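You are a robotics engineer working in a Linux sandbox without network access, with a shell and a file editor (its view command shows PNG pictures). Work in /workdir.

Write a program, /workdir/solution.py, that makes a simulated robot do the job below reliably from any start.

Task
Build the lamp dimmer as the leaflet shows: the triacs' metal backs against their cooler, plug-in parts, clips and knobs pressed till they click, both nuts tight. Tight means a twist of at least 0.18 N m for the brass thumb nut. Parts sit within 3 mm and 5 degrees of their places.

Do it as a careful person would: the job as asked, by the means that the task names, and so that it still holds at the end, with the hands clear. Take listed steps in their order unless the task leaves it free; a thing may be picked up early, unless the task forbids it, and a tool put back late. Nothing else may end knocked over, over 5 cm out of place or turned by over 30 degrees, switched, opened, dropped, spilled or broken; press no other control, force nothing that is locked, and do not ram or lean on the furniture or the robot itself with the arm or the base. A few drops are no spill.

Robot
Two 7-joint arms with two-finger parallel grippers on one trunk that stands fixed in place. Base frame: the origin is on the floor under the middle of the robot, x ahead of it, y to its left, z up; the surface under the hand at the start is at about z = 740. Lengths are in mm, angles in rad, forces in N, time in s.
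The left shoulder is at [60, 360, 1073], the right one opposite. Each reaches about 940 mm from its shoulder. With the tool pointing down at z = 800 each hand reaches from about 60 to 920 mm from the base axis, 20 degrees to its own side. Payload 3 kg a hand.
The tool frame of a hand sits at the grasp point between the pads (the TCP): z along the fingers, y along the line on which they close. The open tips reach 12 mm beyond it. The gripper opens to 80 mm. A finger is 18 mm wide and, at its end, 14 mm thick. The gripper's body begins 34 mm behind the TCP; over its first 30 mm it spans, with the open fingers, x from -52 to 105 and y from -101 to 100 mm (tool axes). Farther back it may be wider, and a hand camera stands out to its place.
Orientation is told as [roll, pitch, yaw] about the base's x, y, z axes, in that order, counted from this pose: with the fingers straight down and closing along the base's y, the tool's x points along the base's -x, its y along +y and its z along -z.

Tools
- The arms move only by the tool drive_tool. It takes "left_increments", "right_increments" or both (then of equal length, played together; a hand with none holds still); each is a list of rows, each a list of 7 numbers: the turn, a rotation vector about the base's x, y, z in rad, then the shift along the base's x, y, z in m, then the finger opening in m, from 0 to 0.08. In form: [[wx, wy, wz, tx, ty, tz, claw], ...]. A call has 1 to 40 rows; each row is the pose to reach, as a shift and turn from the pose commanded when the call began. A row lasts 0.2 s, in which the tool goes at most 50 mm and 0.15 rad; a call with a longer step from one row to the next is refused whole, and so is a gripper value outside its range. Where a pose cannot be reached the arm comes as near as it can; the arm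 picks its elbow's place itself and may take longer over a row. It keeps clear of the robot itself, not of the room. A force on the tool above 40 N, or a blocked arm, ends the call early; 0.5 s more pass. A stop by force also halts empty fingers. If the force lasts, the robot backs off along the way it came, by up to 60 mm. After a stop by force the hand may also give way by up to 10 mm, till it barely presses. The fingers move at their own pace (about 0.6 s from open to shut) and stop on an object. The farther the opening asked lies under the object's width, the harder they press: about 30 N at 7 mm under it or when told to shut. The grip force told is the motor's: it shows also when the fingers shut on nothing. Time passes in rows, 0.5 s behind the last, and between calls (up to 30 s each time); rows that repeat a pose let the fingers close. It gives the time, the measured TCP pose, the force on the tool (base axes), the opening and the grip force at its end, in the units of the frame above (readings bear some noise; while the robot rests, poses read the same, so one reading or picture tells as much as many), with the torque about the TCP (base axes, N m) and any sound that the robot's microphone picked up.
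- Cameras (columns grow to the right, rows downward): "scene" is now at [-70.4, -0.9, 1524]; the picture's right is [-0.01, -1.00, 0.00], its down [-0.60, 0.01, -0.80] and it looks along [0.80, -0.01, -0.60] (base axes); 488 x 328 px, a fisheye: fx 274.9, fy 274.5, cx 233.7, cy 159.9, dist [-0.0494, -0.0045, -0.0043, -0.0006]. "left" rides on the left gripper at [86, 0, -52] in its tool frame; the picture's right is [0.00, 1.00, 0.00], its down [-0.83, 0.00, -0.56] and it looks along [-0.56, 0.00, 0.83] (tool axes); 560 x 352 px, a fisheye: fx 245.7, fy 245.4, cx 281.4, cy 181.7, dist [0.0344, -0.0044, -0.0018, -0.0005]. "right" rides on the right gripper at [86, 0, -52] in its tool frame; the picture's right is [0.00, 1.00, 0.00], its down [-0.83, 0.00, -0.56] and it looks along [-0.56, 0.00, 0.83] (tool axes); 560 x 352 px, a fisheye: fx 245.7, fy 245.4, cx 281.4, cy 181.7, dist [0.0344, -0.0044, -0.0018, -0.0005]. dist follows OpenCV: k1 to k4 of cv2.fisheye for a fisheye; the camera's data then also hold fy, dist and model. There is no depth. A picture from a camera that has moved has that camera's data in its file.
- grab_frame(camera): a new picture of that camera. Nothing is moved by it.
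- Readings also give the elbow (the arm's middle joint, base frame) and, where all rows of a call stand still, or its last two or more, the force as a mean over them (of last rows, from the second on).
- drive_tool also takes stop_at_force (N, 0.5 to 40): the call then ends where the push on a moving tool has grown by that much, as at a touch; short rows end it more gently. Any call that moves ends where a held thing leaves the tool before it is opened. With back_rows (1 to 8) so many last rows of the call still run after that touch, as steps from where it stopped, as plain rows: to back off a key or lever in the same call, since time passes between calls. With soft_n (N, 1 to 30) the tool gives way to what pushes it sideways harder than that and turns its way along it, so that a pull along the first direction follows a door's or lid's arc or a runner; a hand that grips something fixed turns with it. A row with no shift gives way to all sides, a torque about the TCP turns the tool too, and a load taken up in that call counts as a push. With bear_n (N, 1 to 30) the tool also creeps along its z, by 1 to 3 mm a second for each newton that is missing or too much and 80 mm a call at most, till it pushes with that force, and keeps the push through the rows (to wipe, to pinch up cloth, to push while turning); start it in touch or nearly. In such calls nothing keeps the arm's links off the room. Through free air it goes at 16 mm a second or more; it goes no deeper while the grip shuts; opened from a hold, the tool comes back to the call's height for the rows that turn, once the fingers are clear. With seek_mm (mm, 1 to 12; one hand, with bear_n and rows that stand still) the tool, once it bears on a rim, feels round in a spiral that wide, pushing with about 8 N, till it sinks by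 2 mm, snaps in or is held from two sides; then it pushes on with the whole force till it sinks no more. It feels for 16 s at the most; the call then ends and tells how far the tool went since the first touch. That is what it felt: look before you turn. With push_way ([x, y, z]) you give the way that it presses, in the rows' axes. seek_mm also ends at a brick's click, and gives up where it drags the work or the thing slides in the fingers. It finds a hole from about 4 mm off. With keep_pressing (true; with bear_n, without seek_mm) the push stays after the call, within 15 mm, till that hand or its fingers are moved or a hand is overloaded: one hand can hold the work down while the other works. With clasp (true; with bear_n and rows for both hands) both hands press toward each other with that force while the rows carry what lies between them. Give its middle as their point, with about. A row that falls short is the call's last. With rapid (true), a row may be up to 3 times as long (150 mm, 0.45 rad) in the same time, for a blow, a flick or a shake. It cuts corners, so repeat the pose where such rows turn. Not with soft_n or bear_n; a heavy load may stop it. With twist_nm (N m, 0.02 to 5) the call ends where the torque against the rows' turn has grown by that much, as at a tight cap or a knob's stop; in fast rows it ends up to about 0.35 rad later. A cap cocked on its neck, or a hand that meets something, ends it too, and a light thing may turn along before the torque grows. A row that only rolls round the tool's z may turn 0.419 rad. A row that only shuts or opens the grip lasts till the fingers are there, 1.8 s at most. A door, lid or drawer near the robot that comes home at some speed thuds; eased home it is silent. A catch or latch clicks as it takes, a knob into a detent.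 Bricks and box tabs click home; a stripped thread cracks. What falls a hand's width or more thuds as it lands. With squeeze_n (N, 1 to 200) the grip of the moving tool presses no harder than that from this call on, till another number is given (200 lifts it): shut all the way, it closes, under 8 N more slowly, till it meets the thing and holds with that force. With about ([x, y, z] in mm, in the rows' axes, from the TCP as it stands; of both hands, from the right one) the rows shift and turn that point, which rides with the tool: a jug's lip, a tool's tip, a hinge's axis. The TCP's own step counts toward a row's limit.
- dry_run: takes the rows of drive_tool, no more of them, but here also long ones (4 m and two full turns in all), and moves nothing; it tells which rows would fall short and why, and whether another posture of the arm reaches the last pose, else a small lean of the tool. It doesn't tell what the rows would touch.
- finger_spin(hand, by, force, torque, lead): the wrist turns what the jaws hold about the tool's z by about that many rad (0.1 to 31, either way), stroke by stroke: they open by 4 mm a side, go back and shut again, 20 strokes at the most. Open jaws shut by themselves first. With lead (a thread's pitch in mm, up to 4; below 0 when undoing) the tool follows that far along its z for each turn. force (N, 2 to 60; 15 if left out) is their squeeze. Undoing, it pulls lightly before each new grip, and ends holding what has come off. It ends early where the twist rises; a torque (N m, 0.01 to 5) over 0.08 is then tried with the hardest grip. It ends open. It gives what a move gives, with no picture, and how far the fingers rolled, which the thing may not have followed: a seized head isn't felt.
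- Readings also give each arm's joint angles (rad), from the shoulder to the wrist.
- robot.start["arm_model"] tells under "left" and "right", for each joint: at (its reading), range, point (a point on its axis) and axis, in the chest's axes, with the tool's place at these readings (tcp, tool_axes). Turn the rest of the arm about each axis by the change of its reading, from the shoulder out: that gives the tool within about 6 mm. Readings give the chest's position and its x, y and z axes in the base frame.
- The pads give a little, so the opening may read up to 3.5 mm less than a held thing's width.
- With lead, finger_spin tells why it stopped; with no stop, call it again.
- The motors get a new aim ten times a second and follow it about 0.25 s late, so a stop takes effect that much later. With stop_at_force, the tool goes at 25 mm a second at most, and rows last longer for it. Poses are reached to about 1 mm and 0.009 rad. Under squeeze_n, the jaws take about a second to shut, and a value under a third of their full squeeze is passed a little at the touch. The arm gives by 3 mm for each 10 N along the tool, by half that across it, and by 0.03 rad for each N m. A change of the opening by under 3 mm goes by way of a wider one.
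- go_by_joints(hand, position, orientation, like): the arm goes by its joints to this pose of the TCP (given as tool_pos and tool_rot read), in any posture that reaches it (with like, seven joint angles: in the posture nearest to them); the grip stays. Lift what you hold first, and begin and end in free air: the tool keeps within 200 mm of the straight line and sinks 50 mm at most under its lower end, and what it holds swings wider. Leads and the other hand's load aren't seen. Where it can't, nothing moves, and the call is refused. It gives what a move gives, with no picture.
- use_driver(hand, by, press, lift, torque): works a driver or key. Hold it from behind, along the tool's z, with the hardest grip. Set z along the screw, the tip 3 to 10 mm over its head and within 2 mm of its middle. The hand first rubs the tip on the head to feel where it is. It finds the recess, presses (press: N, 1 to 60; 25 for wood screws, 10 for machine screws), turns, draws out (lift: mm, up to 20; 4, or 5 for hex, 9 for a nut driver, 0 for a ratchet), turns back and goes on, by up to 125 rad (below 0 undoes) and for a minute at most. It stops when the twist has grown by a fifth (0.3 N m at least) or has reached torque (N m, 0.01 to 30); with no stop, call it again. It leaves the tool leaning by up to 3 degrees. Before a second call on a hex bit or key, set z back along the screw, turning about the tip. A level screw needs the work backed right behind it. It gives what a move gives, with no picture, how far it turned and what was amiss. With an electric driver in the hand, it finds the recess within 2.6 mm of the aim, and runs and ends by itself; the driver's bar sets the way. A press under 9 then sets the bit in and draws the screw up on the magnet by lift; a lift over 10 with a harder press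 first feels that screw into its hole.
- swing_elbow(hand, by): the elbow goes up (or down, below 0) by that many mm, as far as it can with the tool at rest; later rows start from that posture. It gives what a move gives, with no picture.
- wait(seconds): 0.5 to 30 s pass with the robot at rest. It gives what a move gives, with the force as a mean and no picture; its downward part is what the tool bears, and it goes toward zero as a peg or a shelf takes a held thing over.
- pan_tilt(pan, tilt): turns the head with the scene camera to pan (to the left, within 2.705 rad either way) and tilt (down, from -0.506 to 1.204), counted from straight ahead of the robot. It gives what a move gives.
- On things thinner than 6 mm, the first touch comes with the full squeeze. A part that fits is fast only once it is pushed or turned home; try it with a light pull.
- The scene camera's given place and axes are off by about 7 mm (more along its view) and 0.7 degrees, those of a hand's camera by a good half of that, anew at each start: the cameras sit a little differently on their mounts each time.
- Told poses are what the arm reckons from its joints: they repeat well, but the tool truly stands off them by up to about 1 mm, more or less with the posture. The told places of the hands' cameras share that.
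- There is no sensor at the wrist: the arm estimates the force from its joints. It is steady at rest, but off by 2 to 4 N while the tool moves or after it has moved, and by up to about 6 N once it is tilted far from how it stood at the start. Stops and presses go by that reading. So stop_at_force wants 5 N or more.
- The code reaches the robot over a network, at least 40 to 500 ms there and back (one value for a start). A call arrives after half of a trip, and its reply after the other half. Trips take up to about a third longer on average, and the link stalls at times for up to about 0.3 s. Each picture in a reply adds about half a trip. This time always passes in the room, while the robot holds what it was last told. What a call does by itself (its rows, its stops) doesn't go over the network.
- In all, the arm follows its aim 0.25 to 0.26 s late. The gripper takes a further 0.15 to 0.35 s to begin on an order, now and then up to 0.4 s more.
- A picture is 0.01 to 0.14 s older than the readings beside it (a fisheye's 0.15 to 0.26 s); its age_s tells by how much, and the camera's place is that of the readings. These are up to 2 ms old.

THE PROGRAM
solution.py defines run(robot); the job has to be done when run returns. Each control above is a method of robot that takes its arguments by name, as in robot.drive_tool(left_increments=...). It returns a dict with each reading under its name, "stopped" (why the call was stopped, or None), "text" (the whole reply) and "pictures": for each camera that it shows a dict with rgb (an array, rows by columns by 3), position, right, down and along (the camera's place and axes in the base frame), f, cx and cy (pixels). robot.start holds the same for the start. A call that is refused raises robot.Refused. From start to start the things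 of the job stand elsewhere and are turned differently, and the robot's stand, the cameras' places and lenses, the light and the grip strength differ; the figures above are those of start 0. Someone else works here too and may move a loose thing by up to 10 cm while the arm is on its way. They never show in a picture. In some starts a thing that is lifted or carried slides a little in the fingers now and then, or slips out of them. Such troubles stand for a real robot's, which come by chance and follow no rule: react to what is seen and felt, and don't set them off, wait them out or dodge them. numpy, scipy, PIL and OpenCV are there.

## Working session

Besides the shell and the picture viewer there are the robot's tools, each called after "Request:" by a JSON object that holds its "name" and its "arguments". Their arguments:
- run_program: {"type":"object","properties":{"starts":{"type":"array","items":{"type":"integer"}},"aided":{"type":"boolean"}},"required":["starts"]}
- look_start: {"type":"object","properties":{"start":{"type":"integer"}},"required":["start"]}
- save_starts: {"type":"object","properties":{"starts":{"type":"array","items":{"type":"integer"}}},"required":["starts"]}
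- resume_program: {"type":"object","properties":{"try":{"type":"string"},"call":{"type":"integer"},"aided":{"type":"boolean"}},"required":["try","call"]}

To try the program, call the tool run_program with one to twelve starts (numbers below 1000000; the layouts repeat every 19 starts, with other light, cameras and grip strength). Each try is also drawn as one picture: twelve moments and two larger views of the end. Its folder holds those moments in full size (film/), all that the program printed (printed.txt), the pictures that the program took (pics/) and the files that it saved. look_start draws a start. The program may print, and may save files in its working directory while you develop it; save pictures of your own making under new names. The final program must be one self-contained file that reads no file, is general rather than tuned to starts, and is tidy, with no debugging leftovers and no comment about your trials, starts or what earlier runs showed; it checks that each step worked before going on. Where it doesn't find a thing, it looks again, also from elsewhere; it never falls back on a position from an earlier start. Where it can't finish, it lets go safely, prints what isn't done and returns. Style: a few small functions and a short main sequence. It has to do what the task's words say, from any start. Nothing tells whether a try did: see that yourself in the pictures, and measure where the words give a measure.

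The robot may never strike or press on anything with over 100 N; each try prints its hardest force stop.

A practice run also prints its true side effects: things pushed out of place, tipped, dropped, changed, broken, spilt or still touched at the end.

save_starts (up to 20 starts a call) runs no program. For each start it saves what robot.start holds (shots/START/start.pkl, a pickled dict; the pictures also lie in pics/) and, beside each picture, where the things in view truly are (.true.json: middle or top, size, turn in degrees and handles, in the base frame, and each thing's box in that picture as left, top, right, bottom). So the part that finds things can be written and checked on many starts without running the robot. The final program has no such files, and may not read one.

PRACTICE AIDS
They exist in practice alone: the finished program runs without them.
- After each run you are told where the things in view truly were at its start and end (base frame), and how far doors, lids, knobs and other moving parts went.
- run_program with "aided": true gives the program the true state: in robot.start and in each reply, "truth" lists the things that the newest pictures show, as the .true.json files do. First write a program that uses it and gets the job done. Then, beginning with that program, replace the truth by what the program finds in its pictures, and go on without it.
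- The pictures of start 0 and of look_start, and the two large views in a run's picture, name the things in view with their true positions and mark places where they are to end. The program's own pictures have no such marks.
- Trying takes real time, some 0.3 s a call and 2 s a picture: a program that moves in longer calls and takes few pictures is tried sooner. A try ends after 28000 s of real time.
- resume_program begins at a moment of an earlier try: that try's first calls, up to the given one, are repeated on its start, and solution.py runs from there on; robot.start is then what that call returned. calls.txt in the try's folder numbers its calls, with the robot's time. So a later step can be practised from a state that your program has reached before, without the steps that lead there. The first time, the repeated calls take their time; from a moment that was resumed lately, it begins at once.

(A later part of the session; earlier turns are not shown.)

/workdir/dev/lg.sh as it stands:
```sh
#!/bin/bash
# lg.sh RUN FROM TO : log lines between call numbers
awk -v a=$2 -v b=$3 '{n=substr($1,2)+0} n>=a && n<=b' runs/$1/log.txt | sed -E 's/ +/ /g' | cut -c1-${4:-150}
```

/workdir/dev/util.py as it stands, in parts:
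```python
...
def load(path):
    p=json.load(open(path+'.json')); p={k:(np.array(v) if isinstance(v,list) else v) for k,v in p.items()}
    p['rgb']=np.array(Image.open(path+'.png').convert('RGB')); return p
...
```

```bash
cd /workdir; dev/lg.sh 021_start38 0 9999 170 | tail -170
```

```text
[839] -- clear_hands
[874] SURVEY cove(-308,137) chok(24,-132) capa(-91,-107) capa(-291,-138) nut(273,-137) nut(389,-130) fuse(-364,-100) knob(-244,-83) knob(-159,-51)
[880] 97 study choke 2.5/0.50 [1466] true [-0.4, 0.4, -0.4] tilt 93/94
[880] plan 5.3+4.8 right w28/37 tilt 16 [-9. 0. -2.] -> left w25 place tilt 10 [ 2. -0. 28.]
[884] 98 grasp choke 3.0/0.62 moved 0.8 mm 2.2 deg true [-0.9, 0.2, -0.9] tilt 93/93
[886] 99 grasp choke 3.1/0.60 moved 0.3 mm 1.3 deg true [-0.8, 0.4, -0.5] tilt 93/94
[891] grasp w 27.3 of 28 F [-3. 0. 0.] g 28
[892] -- hand_over
[898] 100 in_hand choke 2.3/0.52 moved 0.7 mm 1.9 deg true [0.3, -0.3, -1.2] tilt 30/32
[900] 101 grasp choke 2.4/0.51 moved 1.1 mm 2.2 deg true [0.2, -0.8, -0.4] tilt 30/31
[902] 102 grasp choke 2.4/0.51 moved 2.5 mm 2.1 deg true [0.2, 1.6, 0.2] tilt 30/30
[907] grasp w 24.0 of 25 F [ 1. 2. -0.] g 27
[913] 103 in_hand choke 2.4/0.62 moved 1.5 mm 2.7 deg true [0.0, 0.9, 0.2] tilt 1/2
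[918] 104 in_hand choke 1.9/0.53 moved 2.1 mm 1.8 deg true [-0.7, 0.3, -0.4] tilt 2/2
[923] 105 in_hand choke 1.9/0.55 moved 0.5 mm 1.4 deg true [-0.5, -0.1, 0.5] tilt 2/1
[927] push 7 N went 6.9 of 15.0 off [ 0.7 -0.5 6.1] F [-1. 2. 0.] w 24.0 stop 
[928] push 15 N went 6.4 of 10.1 off [ 0.8 -0.5 -0.3] F [-2. 3. 7.] w 24.0 snap
[932] 106 put_in choke 2.4/0.57 moved 0.5 mm 0.4 deg true [-0.1, 0.0, 0.4] tilt 1/0
[932] misfit [ 0.4 -0.2 -0.1] 0.3 -0.09985946228084686
[932] FUSE [ t=1963 ]
[938] 107 study fuse 3.4/0.62 [1700] true [0.4, 0.2, 0.5] tilt 90/90
[938] plan 3.3+4.5 left w18/27 tilt 7 [ -2. -14. 9.] -> right w24 place tilt 30 [ 0. 6. 12.]
[941] 108 grasp fuse 3.1/0.59 moved 0.4 mm 5.6 deg true [0.1, 0.5, 0.4] tilt 90/88
[943] 109 grasp fuse 3.0/0.48 moved 0.6 mm 1.3 deg true [0.4, 0.8, 0.6] tilt 90/89
[948] grasp w 17.0 of 18 F [-2. 2. -0.] g 30
[949] -- hand_over
[954] 110 in_hand fuse 2.7/0.66 moved 1.5 mm 1.8 deg true [0.4, 0.1, -0.5] tilt 23/23
[956] 111 grasp fuse 3.2/0.63 moved 1.4 mm 3.2 deg true [0.5, -0.8, -0.4] tilt 23/23
[958] 112 grasp fuse 3.3/0.65 moved 0.5 mm 2.8 deg true [0.5, -0.2, -0.8] tilt 23/24
[963] grasp w 23.5 of 24 F [-1. 0. -2.] g 27
[970] FORCED DROP fuse [ -1. -65. 109.]
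[971] TROUBLE forced drop
[971] -- clear_hands
[1007] SURVEY cove(-310,139) nut(390,-130) capa(-91,-107) capa(-291,-138) nut(273,-138) fuse(44,-116) knob(-244,-83) knob(-159,-51)
[1014] 113 study fuse 3.3/0.68 [1688] true [-0.4, -0.8, 0.9] tilt 90/94
[1014] plan 2.5+2.6 left w24/33 tilt 6 [ 0. -13. 7.] -> right w10 place tilt 0 [ 0. -0. 25.]
[1019] 114 grasp fuse 3.2/0.71 moved 1.0 mm 2.1 deg true [-1.4, -0.8, 0.6] tilt 90/95
[1021] 115 grasp fuse 3.6/0.74 moved 0.3 mm 0.6 deg true [-1.1, -0.3, 0.6] tilt 90/92
[1026] grasp w 23.2 of 24 F [ 0. 1. -1.] g 28
[1027] -- hand_over
[1032] 116 in_hand fuse 2.2/0.60 moved 1.0 mm 0.6 deg true [0.3, 0.4, -0.4] tilt 68/69
[1034] 117 grasp fuse 1.5/0.71 moved 1.7 mm 1.9 deg true [-0.8, -0.6, 0.3] tilt 68/69
[1036] 118 grasp fuse 1.6/0.67 moved 1.4 mm 3.8 deg true [-0.8, -0.4, -0.2] tilt 68/69
[1041] grasp w 8.9 of 10 F [-2. 0. -1.] g 30
[1048] 119 in_hand fuse 1.2/0.52 moved 0.5 mm 5.2 deg true [-0.7, -0.7, -0.3] tilt 1/5
[1053] 120 in_hand fuse 1.1/0.40 moved 0.6 mm 0.1 deg true [-0.3, -0.0, -0.4] tilt 6/0
[1053] 121 in_hand fuse 1.1/0.39 moved 0.8 mm 1.3 deg true [-0.7, 0.2, -0.5] tilt 6/1
[1058] 122 in_hand fuse 1.4/0.38 moved 0.6 mm 2.2 deg true [-0.4, 0.6, -0.5] tilt 6/2
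[1058] 123 in_hand fuse 0.9/0.39 moved 1.0 mm 1.2 deg true [-0.9, 0.8, -0.5] tilt 6/1
[1062] push 7 N went 7.6 of 15.1 off [-0.1 -1.3 5.5] F [-1. 0. -0.] w 8.9 stop 
[1063] push 15 N went 3.9 of 9.5 off [ 0.2 -0.4 1.6] F [-6. -3. 9.] w 8.9 snap
[1067] 124 put_in fuse 1.5/0.52 moved 1.3 mm 0.6 deg true [-1.1, 1.4, 0.4] tilt 4/1
[1067] misfit [ 0.1 -1.4 0.8] 0.6 0.7960527608781831
[1067] CAPACITOR [ t=2216 ]
[1075] 125 study capac 3.4/0.60 [1912, 1663] true [-0.0, -0.5, -0.6] tilt 90/90
[1075] plan 3.9+4.9 right w26/35 tilt 10 [-0. 12. -1.] -> left w26 place tilt 10 [-0. 1. 27.]
[1079] 126 grasp capac 3.9/0.59 moved 0.6 mm 3.2 deg true [-0.2, 0.1, -0.5] tilt 90/89
[1081] 127 grasp capac 3.6/0.56 moved 0.9 mm 0.5 deg true [0.2, 0.6, -0.6] tilt 90/90
[1086] grasp w 25.7 of 26 F [-2. 2. 1.] g 28
[1087] -- hand_over
[1092] 128 in_hand capac 3.4/0.69 moved 0.2 mm 0.6 deg true [0.5, -0.7, -0.2] tilt 45/46
[1094] 129 grasp capac 3.3/0.52 moved 1.2 mm 1.5 deg true [0.8, -1.9, -0.2] tilt 45/46
[1096] 130 grasp capac 3.5/0.51 moved 0.6 mm 1.6 deg true [-0.4, -0.8, 0.1] tilt 45/45
[1101] grasp w 25.4 of 26 F [-1. 0. 0.] g 27
[1107] FORCED DROP capacitor [-14. 12. 98.]
[1108] TROUBLE forced drop
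[1108] -- clear_hands
[1144] SURVEY cove(-308,138) capa(-291,-138) nut(273,-138) nut(390,-130) capa(-13,7) knob(-244,-83) knob(-160,-51)
[1149] 131 study capac 3.5/0.59 [1817, 1371] true [0.3, -0.1, -0.7] tilt 60/61
[1149] NO PLAN
[1149] remedies 23.1:[-8, 1] 23.1:[-7, 4] 23.1:[5, 6] 23.1:[-5, 6] 23.2:[-15, 3] 23.2:[-10, 11]
[1155] shove left [ 5. 6. -0.] h 37.5 tilt 0 went 7
[1155] TROUBLE the capacitor had no room to be taken
[1155] -- clear_hands
[1163] 132 study capac 3.1/0.59 [1732] true [-0.6, 0.1, -1.1] tilt 90/90
[1163] NO PLAN
[1163] remedies 
[1163] TROUBLE the capacitor had no room to be taken
[1163] -- clear_hands
[1198] SURVEY cove(-312,141) capa(-291,-138) nut(273,-138) nut(390,-130) capa(-7,11) knob(-244,-83) knob(-159,-51)
[1204] 133 study capac 3.1/0.59 [1796, 1495] true [-0.8, 0.2, -0.2] tilt 90/90
[1204] NO PLAN
[1204] remedies 
[1204] TROUBLE the capacitor had no room to be taken
[1204] -- clear_hands
[1211] 134 study capac 3.0/0.57 [1749, 1555, 1473] true [-0.7, 0.7, 0.1] tilt 90/90
[1211] NO PLAN
[1211] remedies 
[1211] TROUBLE the capacitor had no room to be taken
[1211] -- clear_hands
[1218] 135 study capac 3.4/0.63 [1888, 1694] true [-0.2, 0.4, -0.3] tilt 90/91
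[1218] NO PLAN
[1218] remedies 
[1218] TROUBLE the capacitor had no room to be taken
[1218] -- clear_hands
[1225] 136 study capac 3.5/0.65 [1902, 1667] true [0.1, 0.1, -0.6] tilt 90/90
[1225] NO PLAN
[1225] remedies 
[1225] TROUBLE the capacitor had no room to be taken
[1225] -- clear_hands
[1259] SURVEY cove(-308,137) nut(273,-138) capa(-291,-138) nut(390,-130) capa(-7,11) knob(-160,-51) knob(-244,-83)
[1265] 137 study capac 3.2/0.58 [1835, 1585] true [-1.1, 0.3, 0.1] tilt 90/90
[1265] NO PLAN
[1265] remedies 
[1265] TROUBLE the capacitor had no room to be taken
[1265] -- clear_hands
[1274] 138 study capac 3.3/0.59 [1825, 1633] true [-0.1, 0.3, -0.8] tilt 90/90
[1274] NO PLAN
[1274] remedies 
[1274] TROUBLE the capacitor had no room to be taken
[1274] -- clear_hands
[1281] 139 study capac 3.3/0.62 [1925, 1693] true [-0.6, 0.2, 0.0] tilt 90/90
[1281] NO PLAN
[1281] remedies 
[1281] TROUBLE the capacitor had no room to be taken
[1281] -- clear_hands
[1288] 140 study capac 3.4/0.60 [1855, 1639] true [-0.1, 0.2, -0.7] tilt 90/90
[1288] NO PLAN
[1288] remedies 
[1288] TROUBLE the capacitor had no room to be taken
[1288] -- clear_hands
[1324] SURVEY cove(-311,140) capa(-291,-138) nut(273,-138) nut(390,-130) capa(-7,11) knob(-245,-83) knob(-160,-51)
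[1330] 141 study capac 3.0/0.56 [1747, 1501] true [-1.1, 0.5, -0.1] tilt 90/91
[1330] NO PLAN
[1330] remedies 
[1330] TROUBLE the capacitor had no room to be taken
[1330] -- clear_hands
[1337] 142 study capac 3.1/0.61 [1789, 1589] true [-0.4, 0.4, -0.1] tilt 90/90
[1337] NO PLAN
[1337] remedies 
[1337] TROUBLE the capacitor had no room to be taken
[1337] -- clear_hands
[1344] 143 study capac 3.5/0.65 [1890, 1689] true [-0.2, 0.0, -0.4] tilt 90/90
[1344] NO PLAN
[1344] remedies 
[1344] TROUBLE the capacitor had no room to be taken
[1344] -- clear_hands
[1351] 144 study capac 3.3/0.57 [1803, 1600] true [-0.3, 0.5, -0.4] tilt 90/90
[1351] NO PLAN
[1351] remedies 
[1351] TROUBLE the capacitor had no room to be taken
[1351] -- clear_hands
[1385] SURVEY cove(-308,139) capa(-291,-138) nut(273,-138) nut(389,-130) capa(-7,11) knob(-244,-83) knob(-159,-51)
[1390] 145 study capac 3.6/0.61 [2060] true [-0.0, 0.3, -0.1] tilt 90/91
[1390] NO PLAN
[1390] remedies 
[1390] TROUBLE the capacitor had no room to be taken
[1390] -- clear_hands
[1399] 146 study capac 3.4/0.63 [1838, 1542] true [-0.3, 0.0, -0.5] tilt 90/90
[1399] NO PLAN
[1399] remedies 
[1399] TROUBLE the capacitor had no room to be taken
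[1399] -- clear_hands
[1406] 147 study capac 3.5/0.65 [1913, 1661] true [-0.1, 0.2, -0.9] tilt 90/90
[1406] NO PLAN
[1406] remedies 
[1406] TROUBLE the capacitor had no room to be taken
[1406] -- clear_hands
[1413] 148 study capac 3.2/0.60 [1856, 1648] true [-0.3, 0.6, -0.4] tilt 90/90
[1413] NO PLAN
[1413] remedies 
[1413] TROUBLE the capacitor had no room to be taken
[1413] -- clear_hands
[1447] SURVEY cove(-311,140) capa(-291,-138) nut(389,-130) nut(273,-137) capa(-7,11) knob(-244,-83) knob(-160,-51)
[1453] 149 study capac 3.1/0.58 [1765, 1543] true [-1.0, 0.2, -0.2] tilt 90/90
[1453] NO PLAN
[1453] remedies 
[1453] TROUBLE the capacitor had no room to be taken
[1453] TROUBLE a capacitor could not be built in
[1453] -- clear_hands
```

View /workdir/runs/021_start38/film.png

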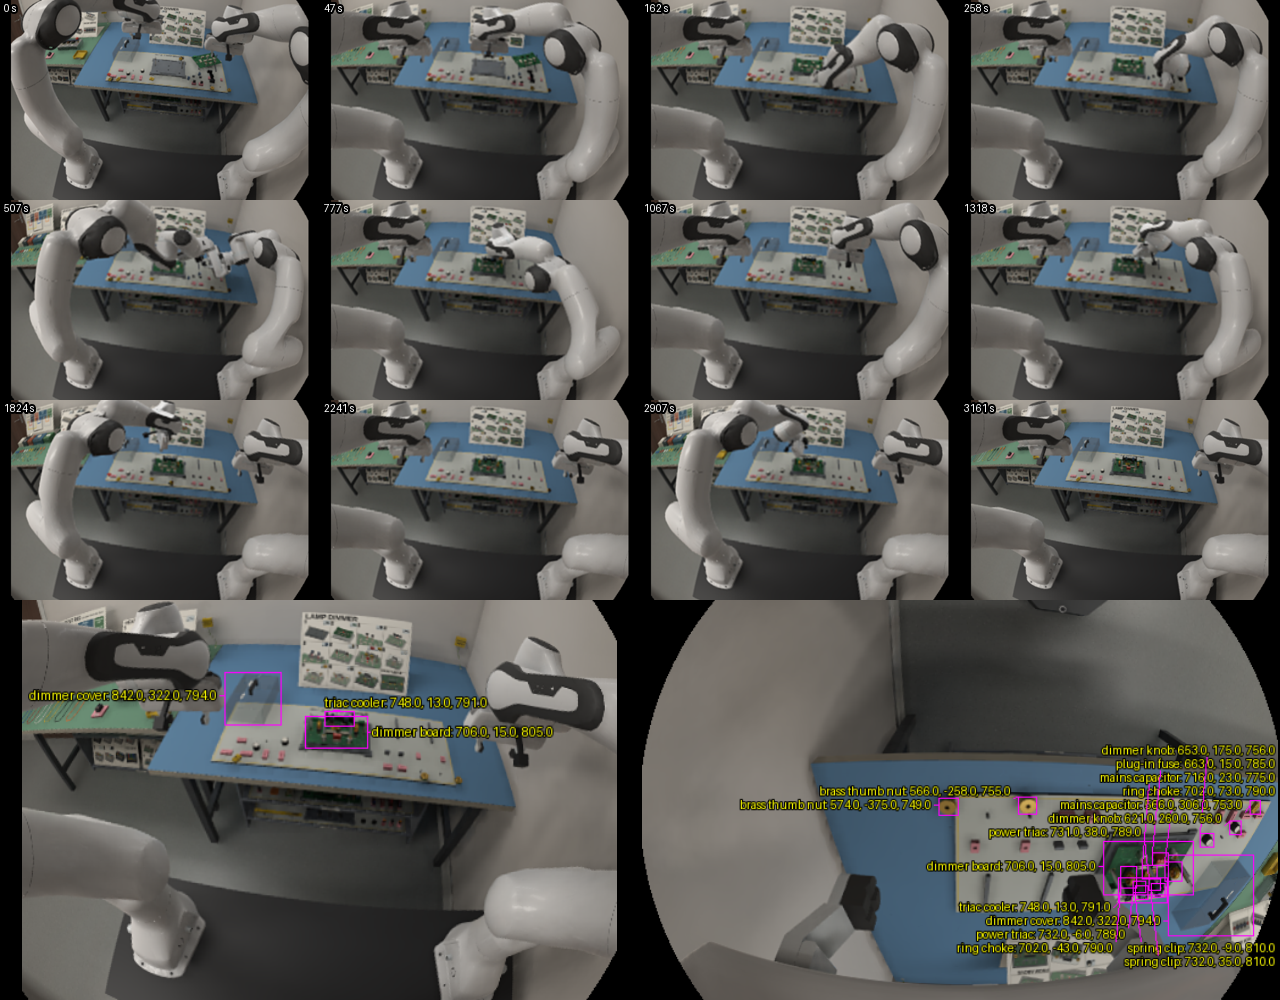

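```bash
cd /workdir; cat dev/rd.py; sed -n 1,60p dev/lib.py; cat dev/record.py
```

```text
import pickle,sys
f=open('runs/%s/record.bin'%sys.argv[1],'rb'); pickle.load(f); n=0
while True:
    try: name,kw,r=pickle.load(f)
    except EOFError: break
    n+=1
    if int(sys.argv[2])<=n<=int(sys.argv[3]):
        if isinstance(r,str): print(n,name,'REFUSED',r[:200]); continue
        s=sys.argv[4] if len(sys.argv)>4 else 'right'
        print(n,name,{k:(v if 'incre' not in k else (len(v),[round(x,4) for x in v[-1]])) for k,v in kw.items()} if name!='go_by_joints' else '', r.get(s+'_tool_pos'),r.get(s+'_ft_force'),r.get(s+'_width'),r.get(s+'_grip_force'),r.get('stopped'),r.get('heard',''))
import sys,os,glob,json,pickle,time
os.chdir('/workdir'); sys.path.insert(0,'/workdir/dev')
import util
from util import save,sheet
from PIL import Image
for _f in sorted(glob.glob('/workdir/src/*.py')): exec(compile(open(_f).read(),_f,'exec'),globals())
np.set_printoptions(precision=2,suppress=True,linewidth=170)
def oldviews(d):
    import ba
    P=ba.loadrun(d); cal=pickle.load(open(d+'/cal.pkl','rb')) if os.path.exists(d+'/cal.pkl') else None
    V=[]
    for p in P:
        q=ba.fix(p,cal[p['cam']]) if cal else p
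        v=View(p,pose(q['position'],util.camR(q)),[Thing(hand(round(p["w"]*2)/2),pose(p["tp"],p["tR"]))],(150,150,140)); v.name=p['name']; v.cam=p['cam']; v.tool=pose(p['tp'],p['tR']); v.w=p['w']
        v.told=pose(p['position'],util.camR(p))
        V.append(v)
    return V
def draw(view,things,others=(),s=3,crop=None,gamma=.7,res=False):
    im=(255*np.clip(view.rgb*.6,0,1)**gamma).astype(np.uint8)
    im=cv2.resize(im,None,fx=s,fy=s,interpolation=cv2.INTER_CUBIC)
    for t in things:
        pt,px,n,c=outline(view,t,[o for o in list(things)+list(others) if o is not t]+view.hands,3000)
        for p in px: cv2.circle(im,tuple(np.round(((p+.5)*s-.5)*16).astype(int)),10,(255,0,255),-1,cv2.LINE_AA,4)
    if crop is not None:
        if isinstance(crop,(int,float)):
            c=view.project(things[0].middle); crop=(c[0]-crop,c[1]-crop,c[0]+crop,c[1]+crop)
        x0,y0,x1,y1=[int(a*s) for a in crop]; im=np.pad(im,((900,900),(900,900),(0,0)))[y0+900:y1+900,x0+900:x1+900]
    return im
def show(T): 
    return '%s rpy %s'%(T[:3,3].round(2),Rotation.from_matrix(T[:3,:3]).as_euler('xyz',degrees=True).round(2))
def fit_dims(build,p,frames,views,others,reaches=(5,4,3,3,2,2,2),spread=2.,spacing=1.5,extra=None):
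    """build(**p) -> solids; frames: one pose per view (or one for all); fits all entries of p"""
    p=dict(p); keys=list(p)
    if isinstance(frames,np.ndarray) and frames.ndim==2: frames=[frames]*len(views)
    for r in reaches:
        S=build(**p); sh=[Shape([s],spacing) for s in S]; idx=[i for i,s in enumerate(S) if not s.faint]
        D=[]
        for k in keys:
            S2=build(**{**p,k:p[k]+.05}); d=[]
            for a,b in zip(S,S2):
                A=np.eye(4); A[:3]=np.linalg.lstsq(np.c_[a.corners,np.ones(len(a.corners))],b.corners,rcond=None)[0].T; d.append((A-np.eye(4))/.05)
            D.append(d)
        D=np.array(D); whole=Shape(S)
        def sights(step):
            A=np.eye(4)+np.tensordot(step,D,1)
            return [(v,v.T,Thing(sh[i],F@A[i]),[Thing(whole,F)]+others+v.hands) for v,F in zip(views,frames) for i in idx]
        st,e=adjust(sights,np.ones(len(keys))*spread,(r,))
        for k,s in zip(keys,st): p[k]+=s
    print({k:round(float(v),2) for k,v in p.items()},'ev %.2f n %d'%(e.mean(),len(e)))
    return p
class _A: pass
def unpack(d):
    v=View(dict(rgb=d['rgb'],f=d['focal'][0],fy=d['focal'][1],cx=d['centre'][0],cy=d['centre'][1],dist=d['bend'][:-1][::-1]),d['T'],[Thing(LINK if isinstance(w,str) else hand(round(w*2)/2),T) for w,T in d['hands']],d['white'])
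    v.tool=d['tool']; v.side=d['side']; return v
def collected(d):
    D=pickle.load(open(d+'/views.pkl','rb')); D['survey']=[unpack(v) for v in D['survey']]; D['close']=[(t,[unpack(v) for v in s]) for t,s in D['close']]
    D['fixed']=[Thing(s,D['kit']) for s in (KIT,TABLE,WALL,*HOLDERS)]; return D
NAMES={'dimmer board':'board','dimmer cover':'cover','triac cooler':'cooler','power triac':'triac','spring clip':'clip','ring choke':'choke','plug-in fuse':'fuse','mains capacitor':'capacitor','brass thumb nut':'nut','dimmer knob':'knob'}
RUNS=['runs/009_start2']+['runs/010_start%d'%s for s in (0,3,7,9,12,16,20,32)]
def tilt_yaw(T): return np.degrees(np.arccos(np.clip(T[2,2],-1,1))),np.degrees(np.arctan2(T[1,0],T[0,0]))


_calls = []
class Recorder:
    """development only: keeps every call and reply"""
    def __init__(self, robot):
        import pickle
        self.r, self.start, self.Refused, self.log = robot, robot.start, robot.Refused, _calls
        self.f = open('record.bin', 'wb'); pickle.dump(dict(self.start), self.f)
    def __getattr__(self, name):
        import pickle
        def call(**kw):
            try:
                reply = getattr(self.r, name)(**kw)
            except self.Refused as e:
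                self.log.append((name, None, str(e))); pickle.dump((name, kw, str(e)), self.f); raise
            self.log.append((name, self.f.tell(), {k: v for k, v in reply.items() if k in ('truth', 'time')}))
            pickle.dump((name, kw, dict(reply)), self.f); self.f.flush()
            return reply
        return call
def show(T):
    return '%s %s' % (T[:3, 3].round(1).tolist(), Rotation.from_matrix(T[:3, :3]).as_euler('xyz', degrees=True).round(1).tolist())
def recorded(main):
    def run(robot):
        import time, traceback, resource
        r = Recorder(robot); t = time.process_time()
        try: main(r)
        except Exception: traceback.print_exc(file=__import__('sys').stdout)
        finally: print('cpu %.0f s, %d MB' % (time.process_time() - t, resource.getrusage(0).ru_maxrss / 1000))
    return run
```

```bash
cd /workdir; dev/lg.sh 021_start38 250 840 150 | grep -v "in_hand\|grasp [a-z]* [0-9]" | head -140
```

```text
[285] push 7 N went 25.4 of 27.8 off [ 0.5 -0.3 0.4] F [-2. 2. 5.] w 24.0 
[285] misfit [ 0.5 -0.3 0.4] 0.2 0.42342742499738506
[289] 39 put_in coole 2.6/0.63 moved 0.1 mm 0.2 deg true [0.2, -0.2, 0.3] tilt 0/0
[289] misfit [ 0.4 -0.3 0.3] 0.3 0.3080771141387686
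[289] CLIP [ t=561 ]
[294] 40 study clip 2.9/0.49 [1189] true [-0.2, 0.2, -0.1] tilt 0/1
[294] plan 2.5+2.7 right w5/14 tilt 11 [-2. 0. 31.] place tilt 10 [-2. 0. 31.]
[322] push 7 N went 16.4 of 19.4 off [ 0.5 -0.1 1. ] F [-2. -1. 4.] w 5.1 snap
[323] push 15 N went 0.2 of 5.0 off [0.8 0.1 0.8] F [-5. -2. 11.] w 5.1 
[327] 46 put_in clip 2.7/0.51 moved 0.3 mm 2.3 deg true [0.6, 0.4, -0.1] tilt 1/2
[327] misfit [ 0.4 -0.3 0.6] 2.4 0.5654437821938245
[327] CLIP [ t=627 ]
[334] 47 study clip 3.0/0.59 [1052] true [-0.3, -0.5, -0.3] tilt 0/0
[334] plan 2.5+2.7 right w5/14 tilt 0 [ 0. -0. 30.] place tilt 0 [ 0. -0. 30.]
[363] push 7 N went 17.2 of 20.0 off [0.1 0. 0.8] F [-1. -0. 6.] w 5.1 snap
[364] HEARD pop
[364] push 15 N went 0.1 of 4.8 off [0.2 0.1 0.7] F [-4. -2. 14.] w 5.1 pop
[368] 54 put_in clip 2.3/0.52 moved 0.8 mm 0.7 deg true [0.5, 0.2, 0.4] tilt 0/1
[368] misfit [-0. 0.3 0. ] 0.6 0.04174113668625523
[368] CLIP [ t=694 ]
[373] 55 study clip 3.2/0.62 [865] true [-0.2, 0.0, -1.1] tilt 2/2
[373] -- press_home
[377] push 15 N went 10.7 of 16.0 F [-2. -2. 10.] w 0.0 snap
[378] CLIP [ t=718 ]
[383] 56 study clip 1.7/0.57 [316, 80] true [-1.0, -0.6, -1.0] tilt 0/2
[383] -- press_home
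[387] push 15 N went 11.4 of 16.0 F [-4. 2. 9.] w 0.0 
[388] push 28 N went 0.3 of 12.0 F [-12. 6. 29.] w 0.0 
[389] CHOKE [ t=748 ]
[395] 57 study choke 3.0/0.66 [1946] true [-0.5, 0.1, 0.5] tilt 93/95
[395] NO PLAN
[395] remedies 4.9:choke
[406] -- put_down
[410] push 6 N went 12.9 of 33.0 off [-121.7 -49.7 -24. ] F [-1. -0. 2.] w 27.3 stop 
[412] TROUBLE the choke had no room to be taken
[412] -- clear_hands
[422] 60 study choke 2.7/0.48 [1959] true [-0.3, 0.4, 0.3] tilt 93/95
[422] plan 5.3+4.8 right w28/37 tilt 35 [-10. 0. -1.] -> left w25 place tilt 10 [ 2. 0. 28.]
[435] -- hand_over
[458] refused left x g x g g dq 0.01
[460] FORCED DROP choke [ 48. 15. 121.]
[461] TROUBLE forced drop
[461] -- clear_hands
[497] SURVEY cove(-307,137) chok(-341,-146) capa(-92,-107) capa(-291,-138) nut(273,-138) nut(390,-130) chok(39,9) knob(-245,-83) knob(-160,-51) fuse(-
[502] 66 study choke 2.2/0.37 [1475, 1123] true [-0.5, 0.3, 0.9] tilt 56/56
[504] 67 study choke 2.4/0.38 [1517] true [-0.2, 0.9, -0.1] tilt 56/57
[507] 68 study choke 2.1/0.37 [1149] true [-0.2, 0.9, -0.4] tilt 56/56
[511] 69 study choke 2.2/0.42 [1220] true [-0.2, 0.4, 0.5] tilt 56/58
[511] NO PLAN
[511] remedies 6.9:[79, 14] 8.3:[15, 3] 10.4:[8, 1] 11.3:[26, 15] 11.7:[-79, -14] 23.1:[-8, -1]
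[513] TROUBLE the right arm did not get there: stopped (right hand): the held thing left the tool; the commanded pose is now the measured one
[513] -- clear_hands
[550] SURVEY cove(-309,139) capa(-91,-107) capa(-291,-138) nut(273,-138) chok(-341,-146) nut(389,-130) chok(38,9) knob(-245,-83) fuse(-364,-100) knob(
[554] 70 study choke 2.7/0.49 [1885, 1234] true [-0.2, -0.8, 0.4] tilt 56/56
[554] NO PLAN
[554] remedies 8.2:[15, 3] 9.9:[13, 7] 10.0:[8, 1] 23.1:[-8, -1] 23.1:[5, 6] 23.1:[7, 4]
[561] shove right [15. 3. -0.] h 45.0 tilt 0 went 6
[561] TROUBLE the choke had no room to be taken
[561] -- clear_hands
[569] 71 study choke 2.6/0.43 [1754] true [-0.4, -0.4, 0.3] tilt 56/57
[569] NO PLAN
[569] remedies 17.1:[8, 1] 17.7:[13, 7] 23.1:[-7, -4] 23.1:[5, 6] 23.1:[3, 8] 23.1:[0, 8]
[576] shove right [ 8. 1. -0.] h 37.5 tilt 0 went 1
[576] TROUBLE the choke had no room to be taken
[576] -- clear_hands
[586] 72 study choke 2.4/0.41 [1538] true [-0.1, 0.1, 0.3] tilt 49/50
[589] 73 study choke 2.2/0.45 [1400] true [-0.2, 0.1, 0.4] tilt 49/50
[589] NO PLAN
[589] remedies 23.1:[-7, -4] 23.1:[-8, -1] 23.1:[3, 8] 23.1:[0, 8] 23.1:[5, 6] 23.2:[-15, -3]
[597] shove right [ 5. 6. -0.] h 32.6 tilt 0 went 5
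[597] TROUBLE the choke had no room to be taken
[597] -- clear_hands
[607] 74 study choke 2.6/0.44 [1660] true [-0.3, -0.3, 1.0] tilt 56/59
[607] NO PLAN
[607] remedies 8.9:choke 23.1:[-7, -4] 23.1:[-8, 1] 23.1:[-8, -1] 23.1:[0, 8] 23.2:[-15, -3]
[618] -- put_down
[623] push 6 N went 12.6 of 33.0 off [-128.2 -50.7 -21.6] F [-0. -3. -2.] w 24.6 stop 
[625] TROUBLE the choke had no room to be taken
[625] -- clear_hands
[660] SURVEY cove(-307,137) chok(94,-137) chok(-340,-146) capa(-91,-107) capa(-291,-138) nut(273,-138) nut(389,-131) knob(-244,-83) fuse(-364,-100) kn
[666] 77 study choke 2.8/0.46 [1963] true [0.5, -0.6, 1.5] tilt 93/94
[666] plan 5.1+4.7 left w28/37 tilt 6 [-10. 0. -0.] -> right w25 place tilt 10 [ 2. -0. 28.]
[678] -- hand_over
[683] refused left x g g dq 0.01
[715] push 7 N went 8.1 of 15.7 off [ 0.4 -0.1 5.6] F [-2. -0. 1.] w 24.0 stop 
[716] push 15 N went 4.8 of 9.6 off [0.8 0.1 0.8] F [-5. -2. 7.] w 24.0 snap
[720] 86 put_in choke 2.1/0.48 moved 0.6 mm 2.5 deg true [1.0, 0.3, -0.0] tilt 1/3
[720] misfit [0.4 0. 0.4] 2.7 0.3866735059829125
[720] CHOKE [ t=1514 ]
[725] 87 study choke 2.5/0.43 [1524] true [-0.5, -0.1, 0.1] tilt 93/95
[725] NO PLAN
[725] remedies 5.8:[-49, -9] 6.3:[-79, -14] 6.5:[-79, 14] 6.5:[0, -15] 6.5:[-19, -23] 6.5:[10, -28]
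[731] shove left [-49. -9. 0.] h 12.5 tilt 0 went 49
[731] TROUBLE the choke had no room to be taken
[731] -- clear_hands
[738] 88 study choke 3.2/0.53 [2350] true [-0.7, 0.3, 0.2] tilt 112/114
[738] plan 4.6+5.2 left w28/37 tilt 4 [-7. 0. -1.] -> right w25 place tilt 10 [ 2. -0. 28.]
[749] -- hand_over
[754] refused left x g g dq 0.03
[774] refused right x g x g g dq 0.02
[775] TROUBLE a pose is out of reach of the right arm
[775] FORCED DROP choke [-58. -4. 85.]
[776] TROUBLE forced drop
[776] -- clear_hands
[814] SURVEY cove(-308,138) capa(-92,-107) capa(-291,-138) nut(273,-138) nut(389,-130) chok(-35,4) knob(-244,-83) knob(-160,-51) fuse(-364,-100)
[819] 94 study choke 2.9/0.49 [1869] true [0.2, -0.6, 1.1] tilt 98/100
[819] NO PLAN
[819] remedies 14.4:choke 23.1:[8, -1] 23.1:[8, 1] 23.1:[5, 6] 23.1:[-7, 4] 23.1:[-8, -1]
[832] -- put_down
[837] push 6 N went 11.4 of 33.0 off [-138. -75.6 -17.8] F [-1. 2. 0.] w 27.3 stop 
[839] TROUBLE the choke had no room to be taken
[839] -- clear_hands
```

```bash
cd /workdir; cat > dev/zt.py <<'E'
import pickle,sys
f=open('runs/%s/record.bin'%sys.argv[1],'rb'); pickle.load(f); n=0; last={}
names=sys.argv[2].split(',')
while True:
    try: name,kw,r=pickle.load(f)
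    except EOFError: break
    n+=1
    if isinstance(r,str): continue
    if r.get('heard'): print(n,'heard',r['heard'])
    for t in r.get('truth',[]) or []:
        if any(k in t['name'] for k in names):
            p=t.get('middle') or t.get('top'); key=t['name']
            old=last.setdefault(key,[])
            if not any(max(abs(a-b) for a,b in zip(p,o))<1.5 for o in old[-2:]):
                old.append(p); print(n,name,key,p,t.get('turn'))
E
python3 dev/zt.py 021_start38 cooler,board | tail -40
```

```text
1 go_by_joints dimmer board None None
1 go_by_joints triac cooler None NoneTraceback (most recent call last):
  File "/workdir/dev/zt.py", line 14, in <module>
    if not any(max(abs(a-b) for a,b in zip(p,o))<1.5 for o in old[-2:]):
           ~~~^^^^^^^^^^^^^^^^^^^^^^^^^^^^^^^^^^^^^^^^^^^^^^^^^^^^^^^^^
  File "/workdir/dev/zt.py", line 14, in <genexpr>
    if not any(max(abs(a-b) for a,b in zip(p,o))<1.5 for o in old[-2:]):
                                       ~~~^^^^^
TypeError: 'NoneType' object is not iterable
```

```bash
cd /workdir; python3 - <<'E'
import pickle
f=open('runs/021_start38/record.bin','rb'); s=pickle.load(f); print(s['truth'][:2])
E
```

```text
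[{'name': 'dimmer board', 'centre': [826.0, -248.0, 795.0], 'size': [190.0, 120.0, 75.0], 'yaw': -62.0, 'tilt': 0, 'foot_top_z': [758.0, 833.0]}, {'name': 'triac cooler', 'centre': [663.0, -258.0, 760.0], 'size': [92.0, 24.0, 43.0], 'yaw': 5.0, 'tilt': 90, 'foot_top_z': [748.0, 772.0]}]
```

```bash
cd /workdir; sed -i "s/p=t.get('middle') or t.get('top')/p=t['centre']/; s/t.get('turn'))/t.get('yaw'),t.get('tilt'))/" dev/zt.py; python3 dev/zt.py 021_start38 cooler,board,clip | tail -60
```

```text
56 drive_tool dimmer board [705.0, 15.0, 878.0] -90.0 0
61 drive_tool dimmer board [705.0, 13.0, 877.0] -90.0 0
64 drive_tool dimmer board [705.0, 15.0, 806.0] -90.0 0
106 heard snap
227 heard snap
249 drive_tool triac cooler [663.0, -258.0, 835.0] 5.0 90
251 go_by_joints triac cooler [664.0, -258.0, 904.0] 5.0 90
252 go_by_joints triac cooler [675.0, -174.0, 888.0] -156.0 46
270 go_by_joints triac cooler [746.0, 15.0, 841.0] -90.0 0
272 drive_tool triac cooler [746.0, 15.0, 813.0] -90.0 0
277 drive_tool triac cooler [747.0, 15.0, 810.0] -90.0 0
285 drive_tool triac cooler [747.0, 15.0, 784.0] -90.0 0
305 drive_tool spring clip [625.0, -113.0, 837.0] 64.0 1
306 go_by_joints spring clip [626.0, -113.0, 907.0] 64.0 1
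306 go_by_joints spring clip [672.0, -184.0, 761.0] -136.0 0
307 go_by_joints spring clip [733.0, -6.0, 852.0] 90.0 0
309 drive_tool spring clip [733.0, -6.0, 825.0] 90.0 0
312 grab_frame spring clip [672.0, -184.0, 761.0] -136.0 0
314 drive_tool spring clip [733.0, -5.0, 822.0] 90.0 1
315 drive_tool spring clip [734.0, -7.0, 822.0] 90.0 1
315 drive_tool spring clip [672.0, -184.0, 761.0] -136.0 0
316 drive_tool spring clip [733.0, -5.0, 822.0] 90.0 1
322 heard snap
322 drive_tool spring clip [734.0, -6.0, 805.0] 91.0 2
322 drive_tool spring clip [672.0, -184.0, 761.0] -136.0 0
346 drive_tool spring clip [672.0, -184.0, 836.0] -136.0 2
347 go_by_joints spring clip [734.0, -6.0, 805.0] 91.0 1
347 go_by_joints spring clip [672.0, -184.0, 906.0] -136.0 2
348 go_by_joints spring clip [733.0, 38.0, 852.0] -90.0 1
349 grab_frame spring clip [734.0, -6.0, 805.0] 91.0 1
350 drive_tool spring clip [732.0, 37.0, 826.0] -90.0 1
355 drive_tool spring clip [733.0, 38.0, 822.0] -89.0 2
356 drive_tool spring clip [734.0, -6.0, 805.0] 91.0 1
363 heard snap
363 drive_tool spring clip [733.0, 38.0, 805.0] -90.0 1
364 heard pop
377 heard snap
513 go_by_joints dimmer board [707.0, 16.0, 805.0] -90.0 0
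513 go_by_joints triac cooler [748.0, 17.0, 784.0] -90.0 0
513 go_by_joints spring clip [735.0, 39.0, 805.0] -91.0 0
514 drive_tool spring clip [735.0, -5.0, 805.0] 91.0 0
560 drive_tool spring clip [735.0, -7.0, 805.0] 91.0 0
560 drive_tool spring clip [735.0, 37.0, 805.0] -90.0 0
614 drive_tool spring clip [735.0, -5.0, 806.0] 92.0 1
614 drive_tool spring clip [734.0, 39.0, 806.0] -90.0 1
617 drive_tool triac cooler [749.0, 16.0, 786.0] -89.0 3
617 drive_tool spring clip [736.0, -5.0, 808.0] 92.0 3
617 drive_tool spring clip [736.0, 39.0, 807.0] -90.0 3
618 drive_tool triac cooler [748.0, 17.0, 788.0] -89.0 5
618 drive_tool spring clip [735.0, -4.0, 810.0] 92.0 5
618 drive_tool spring clip [734.0, 40.0, 807.0] -89.0 5
716 heard snap
831 drive_tool spring clip [733.0, -5.0, 810.0] 93.0 5
831 drive_tool spring clip [731.0, 38.0, 807.0] -88.0 5
832 drive_tool triac cooler [746.0, 12.0, 791.0] -89.0 6
832 drive_tool spring clip [731.0, -10.0, 810.0] 92.0 6
832 drive_tool spring clip [731.0, 34.0, 810.0] -90.0 6
928 heard snap
1063 heard snap
1154 drive_tool triac cooler [748.0, 13.0, 791.0] -90.0 8
```

```bash
cd /workdir; python3 dev/rd.py 021_start38 508 516 right | cut -c1-260; grep -l "left the tool" runs/01[3-9]*/log.txt runs/02*/log.txt | head -40 >/dev/null; grep -B3 "left the tool" runs/01[5-9]*/log.txt runs/02*/log.txt | grep -A1 "remedies\|press_home\|square_up" | cut -c1-200 | head
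```

```text
508 go_by_joints  [738.5, 9.2, 917.7] [-2.5, 0.7, -2.4] 79.9 0.0 None 
509 go_by_joints  [706.2, -71.6, 893.2] [-0.1, 0.1, -0.7] 79.9 0.1 None 
510 go_by_joints  [705.8, -71.1, 823.8] [-2.4, 1.6, 0.5] 79.9 0.0 None 
511 grab_frame {'camera': 'right'} None None None None None 
512 drive_tool {'right_increments': (1, [0.0, 0.0, 0.0, 0.0, 0.0, 0.0, 0.0]), 'squeeze_n': 10} [705.6, -70.8, 823.3] [-3.6, 2.4, -1.8] 8.9 11.2 None 
513 go_by_joints  [703.1, -35.5, 831.7] [-1.6, 1.2, -1.6] 0.0 6.0 stopped (right hand): the held thing left the tool; the commanded pose is now the measured one 
514 drive_tool {'left_increments': (1, [0.0, 0.0, 0.0, 0.0, 0.0, 0.0, 0.08])} [704.2, -40.2, 831.7] [-1.1, 2.0, -1.0] 0.0 26.6 None 
515 drive_tool {'right_increments': (1, [0.0, 0.0, 0.0, 0.0, 0.0, 0.0, 0.0])} [704.2, -40.2, 831.7] [-0.8, 2.2, -1.4] 0.0 27.0 None 
516 drive_tool {'right_increments': (1, [0.0, 0.0, 0.0, 0.0, 0.0, 0.0, 0.0])} [704.1, -40.2, 831.7] [-0.9, 2.1, -1.5] 0.0 27.3 None 
runs/021_start38/log.txt-[511]   remedies 6.9:[79, 14] 8.3:[15, 3] 10.4:[8, 1] 11.3:[26, 15] 11.7:[-79, -14] 23.1:[-8, -1]
runs/021_start38/log.txt:[513] TROUBLE the right arm did not get there: stopped (right hand): the held thing left the tool; the commanded pose is now the measured one
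```

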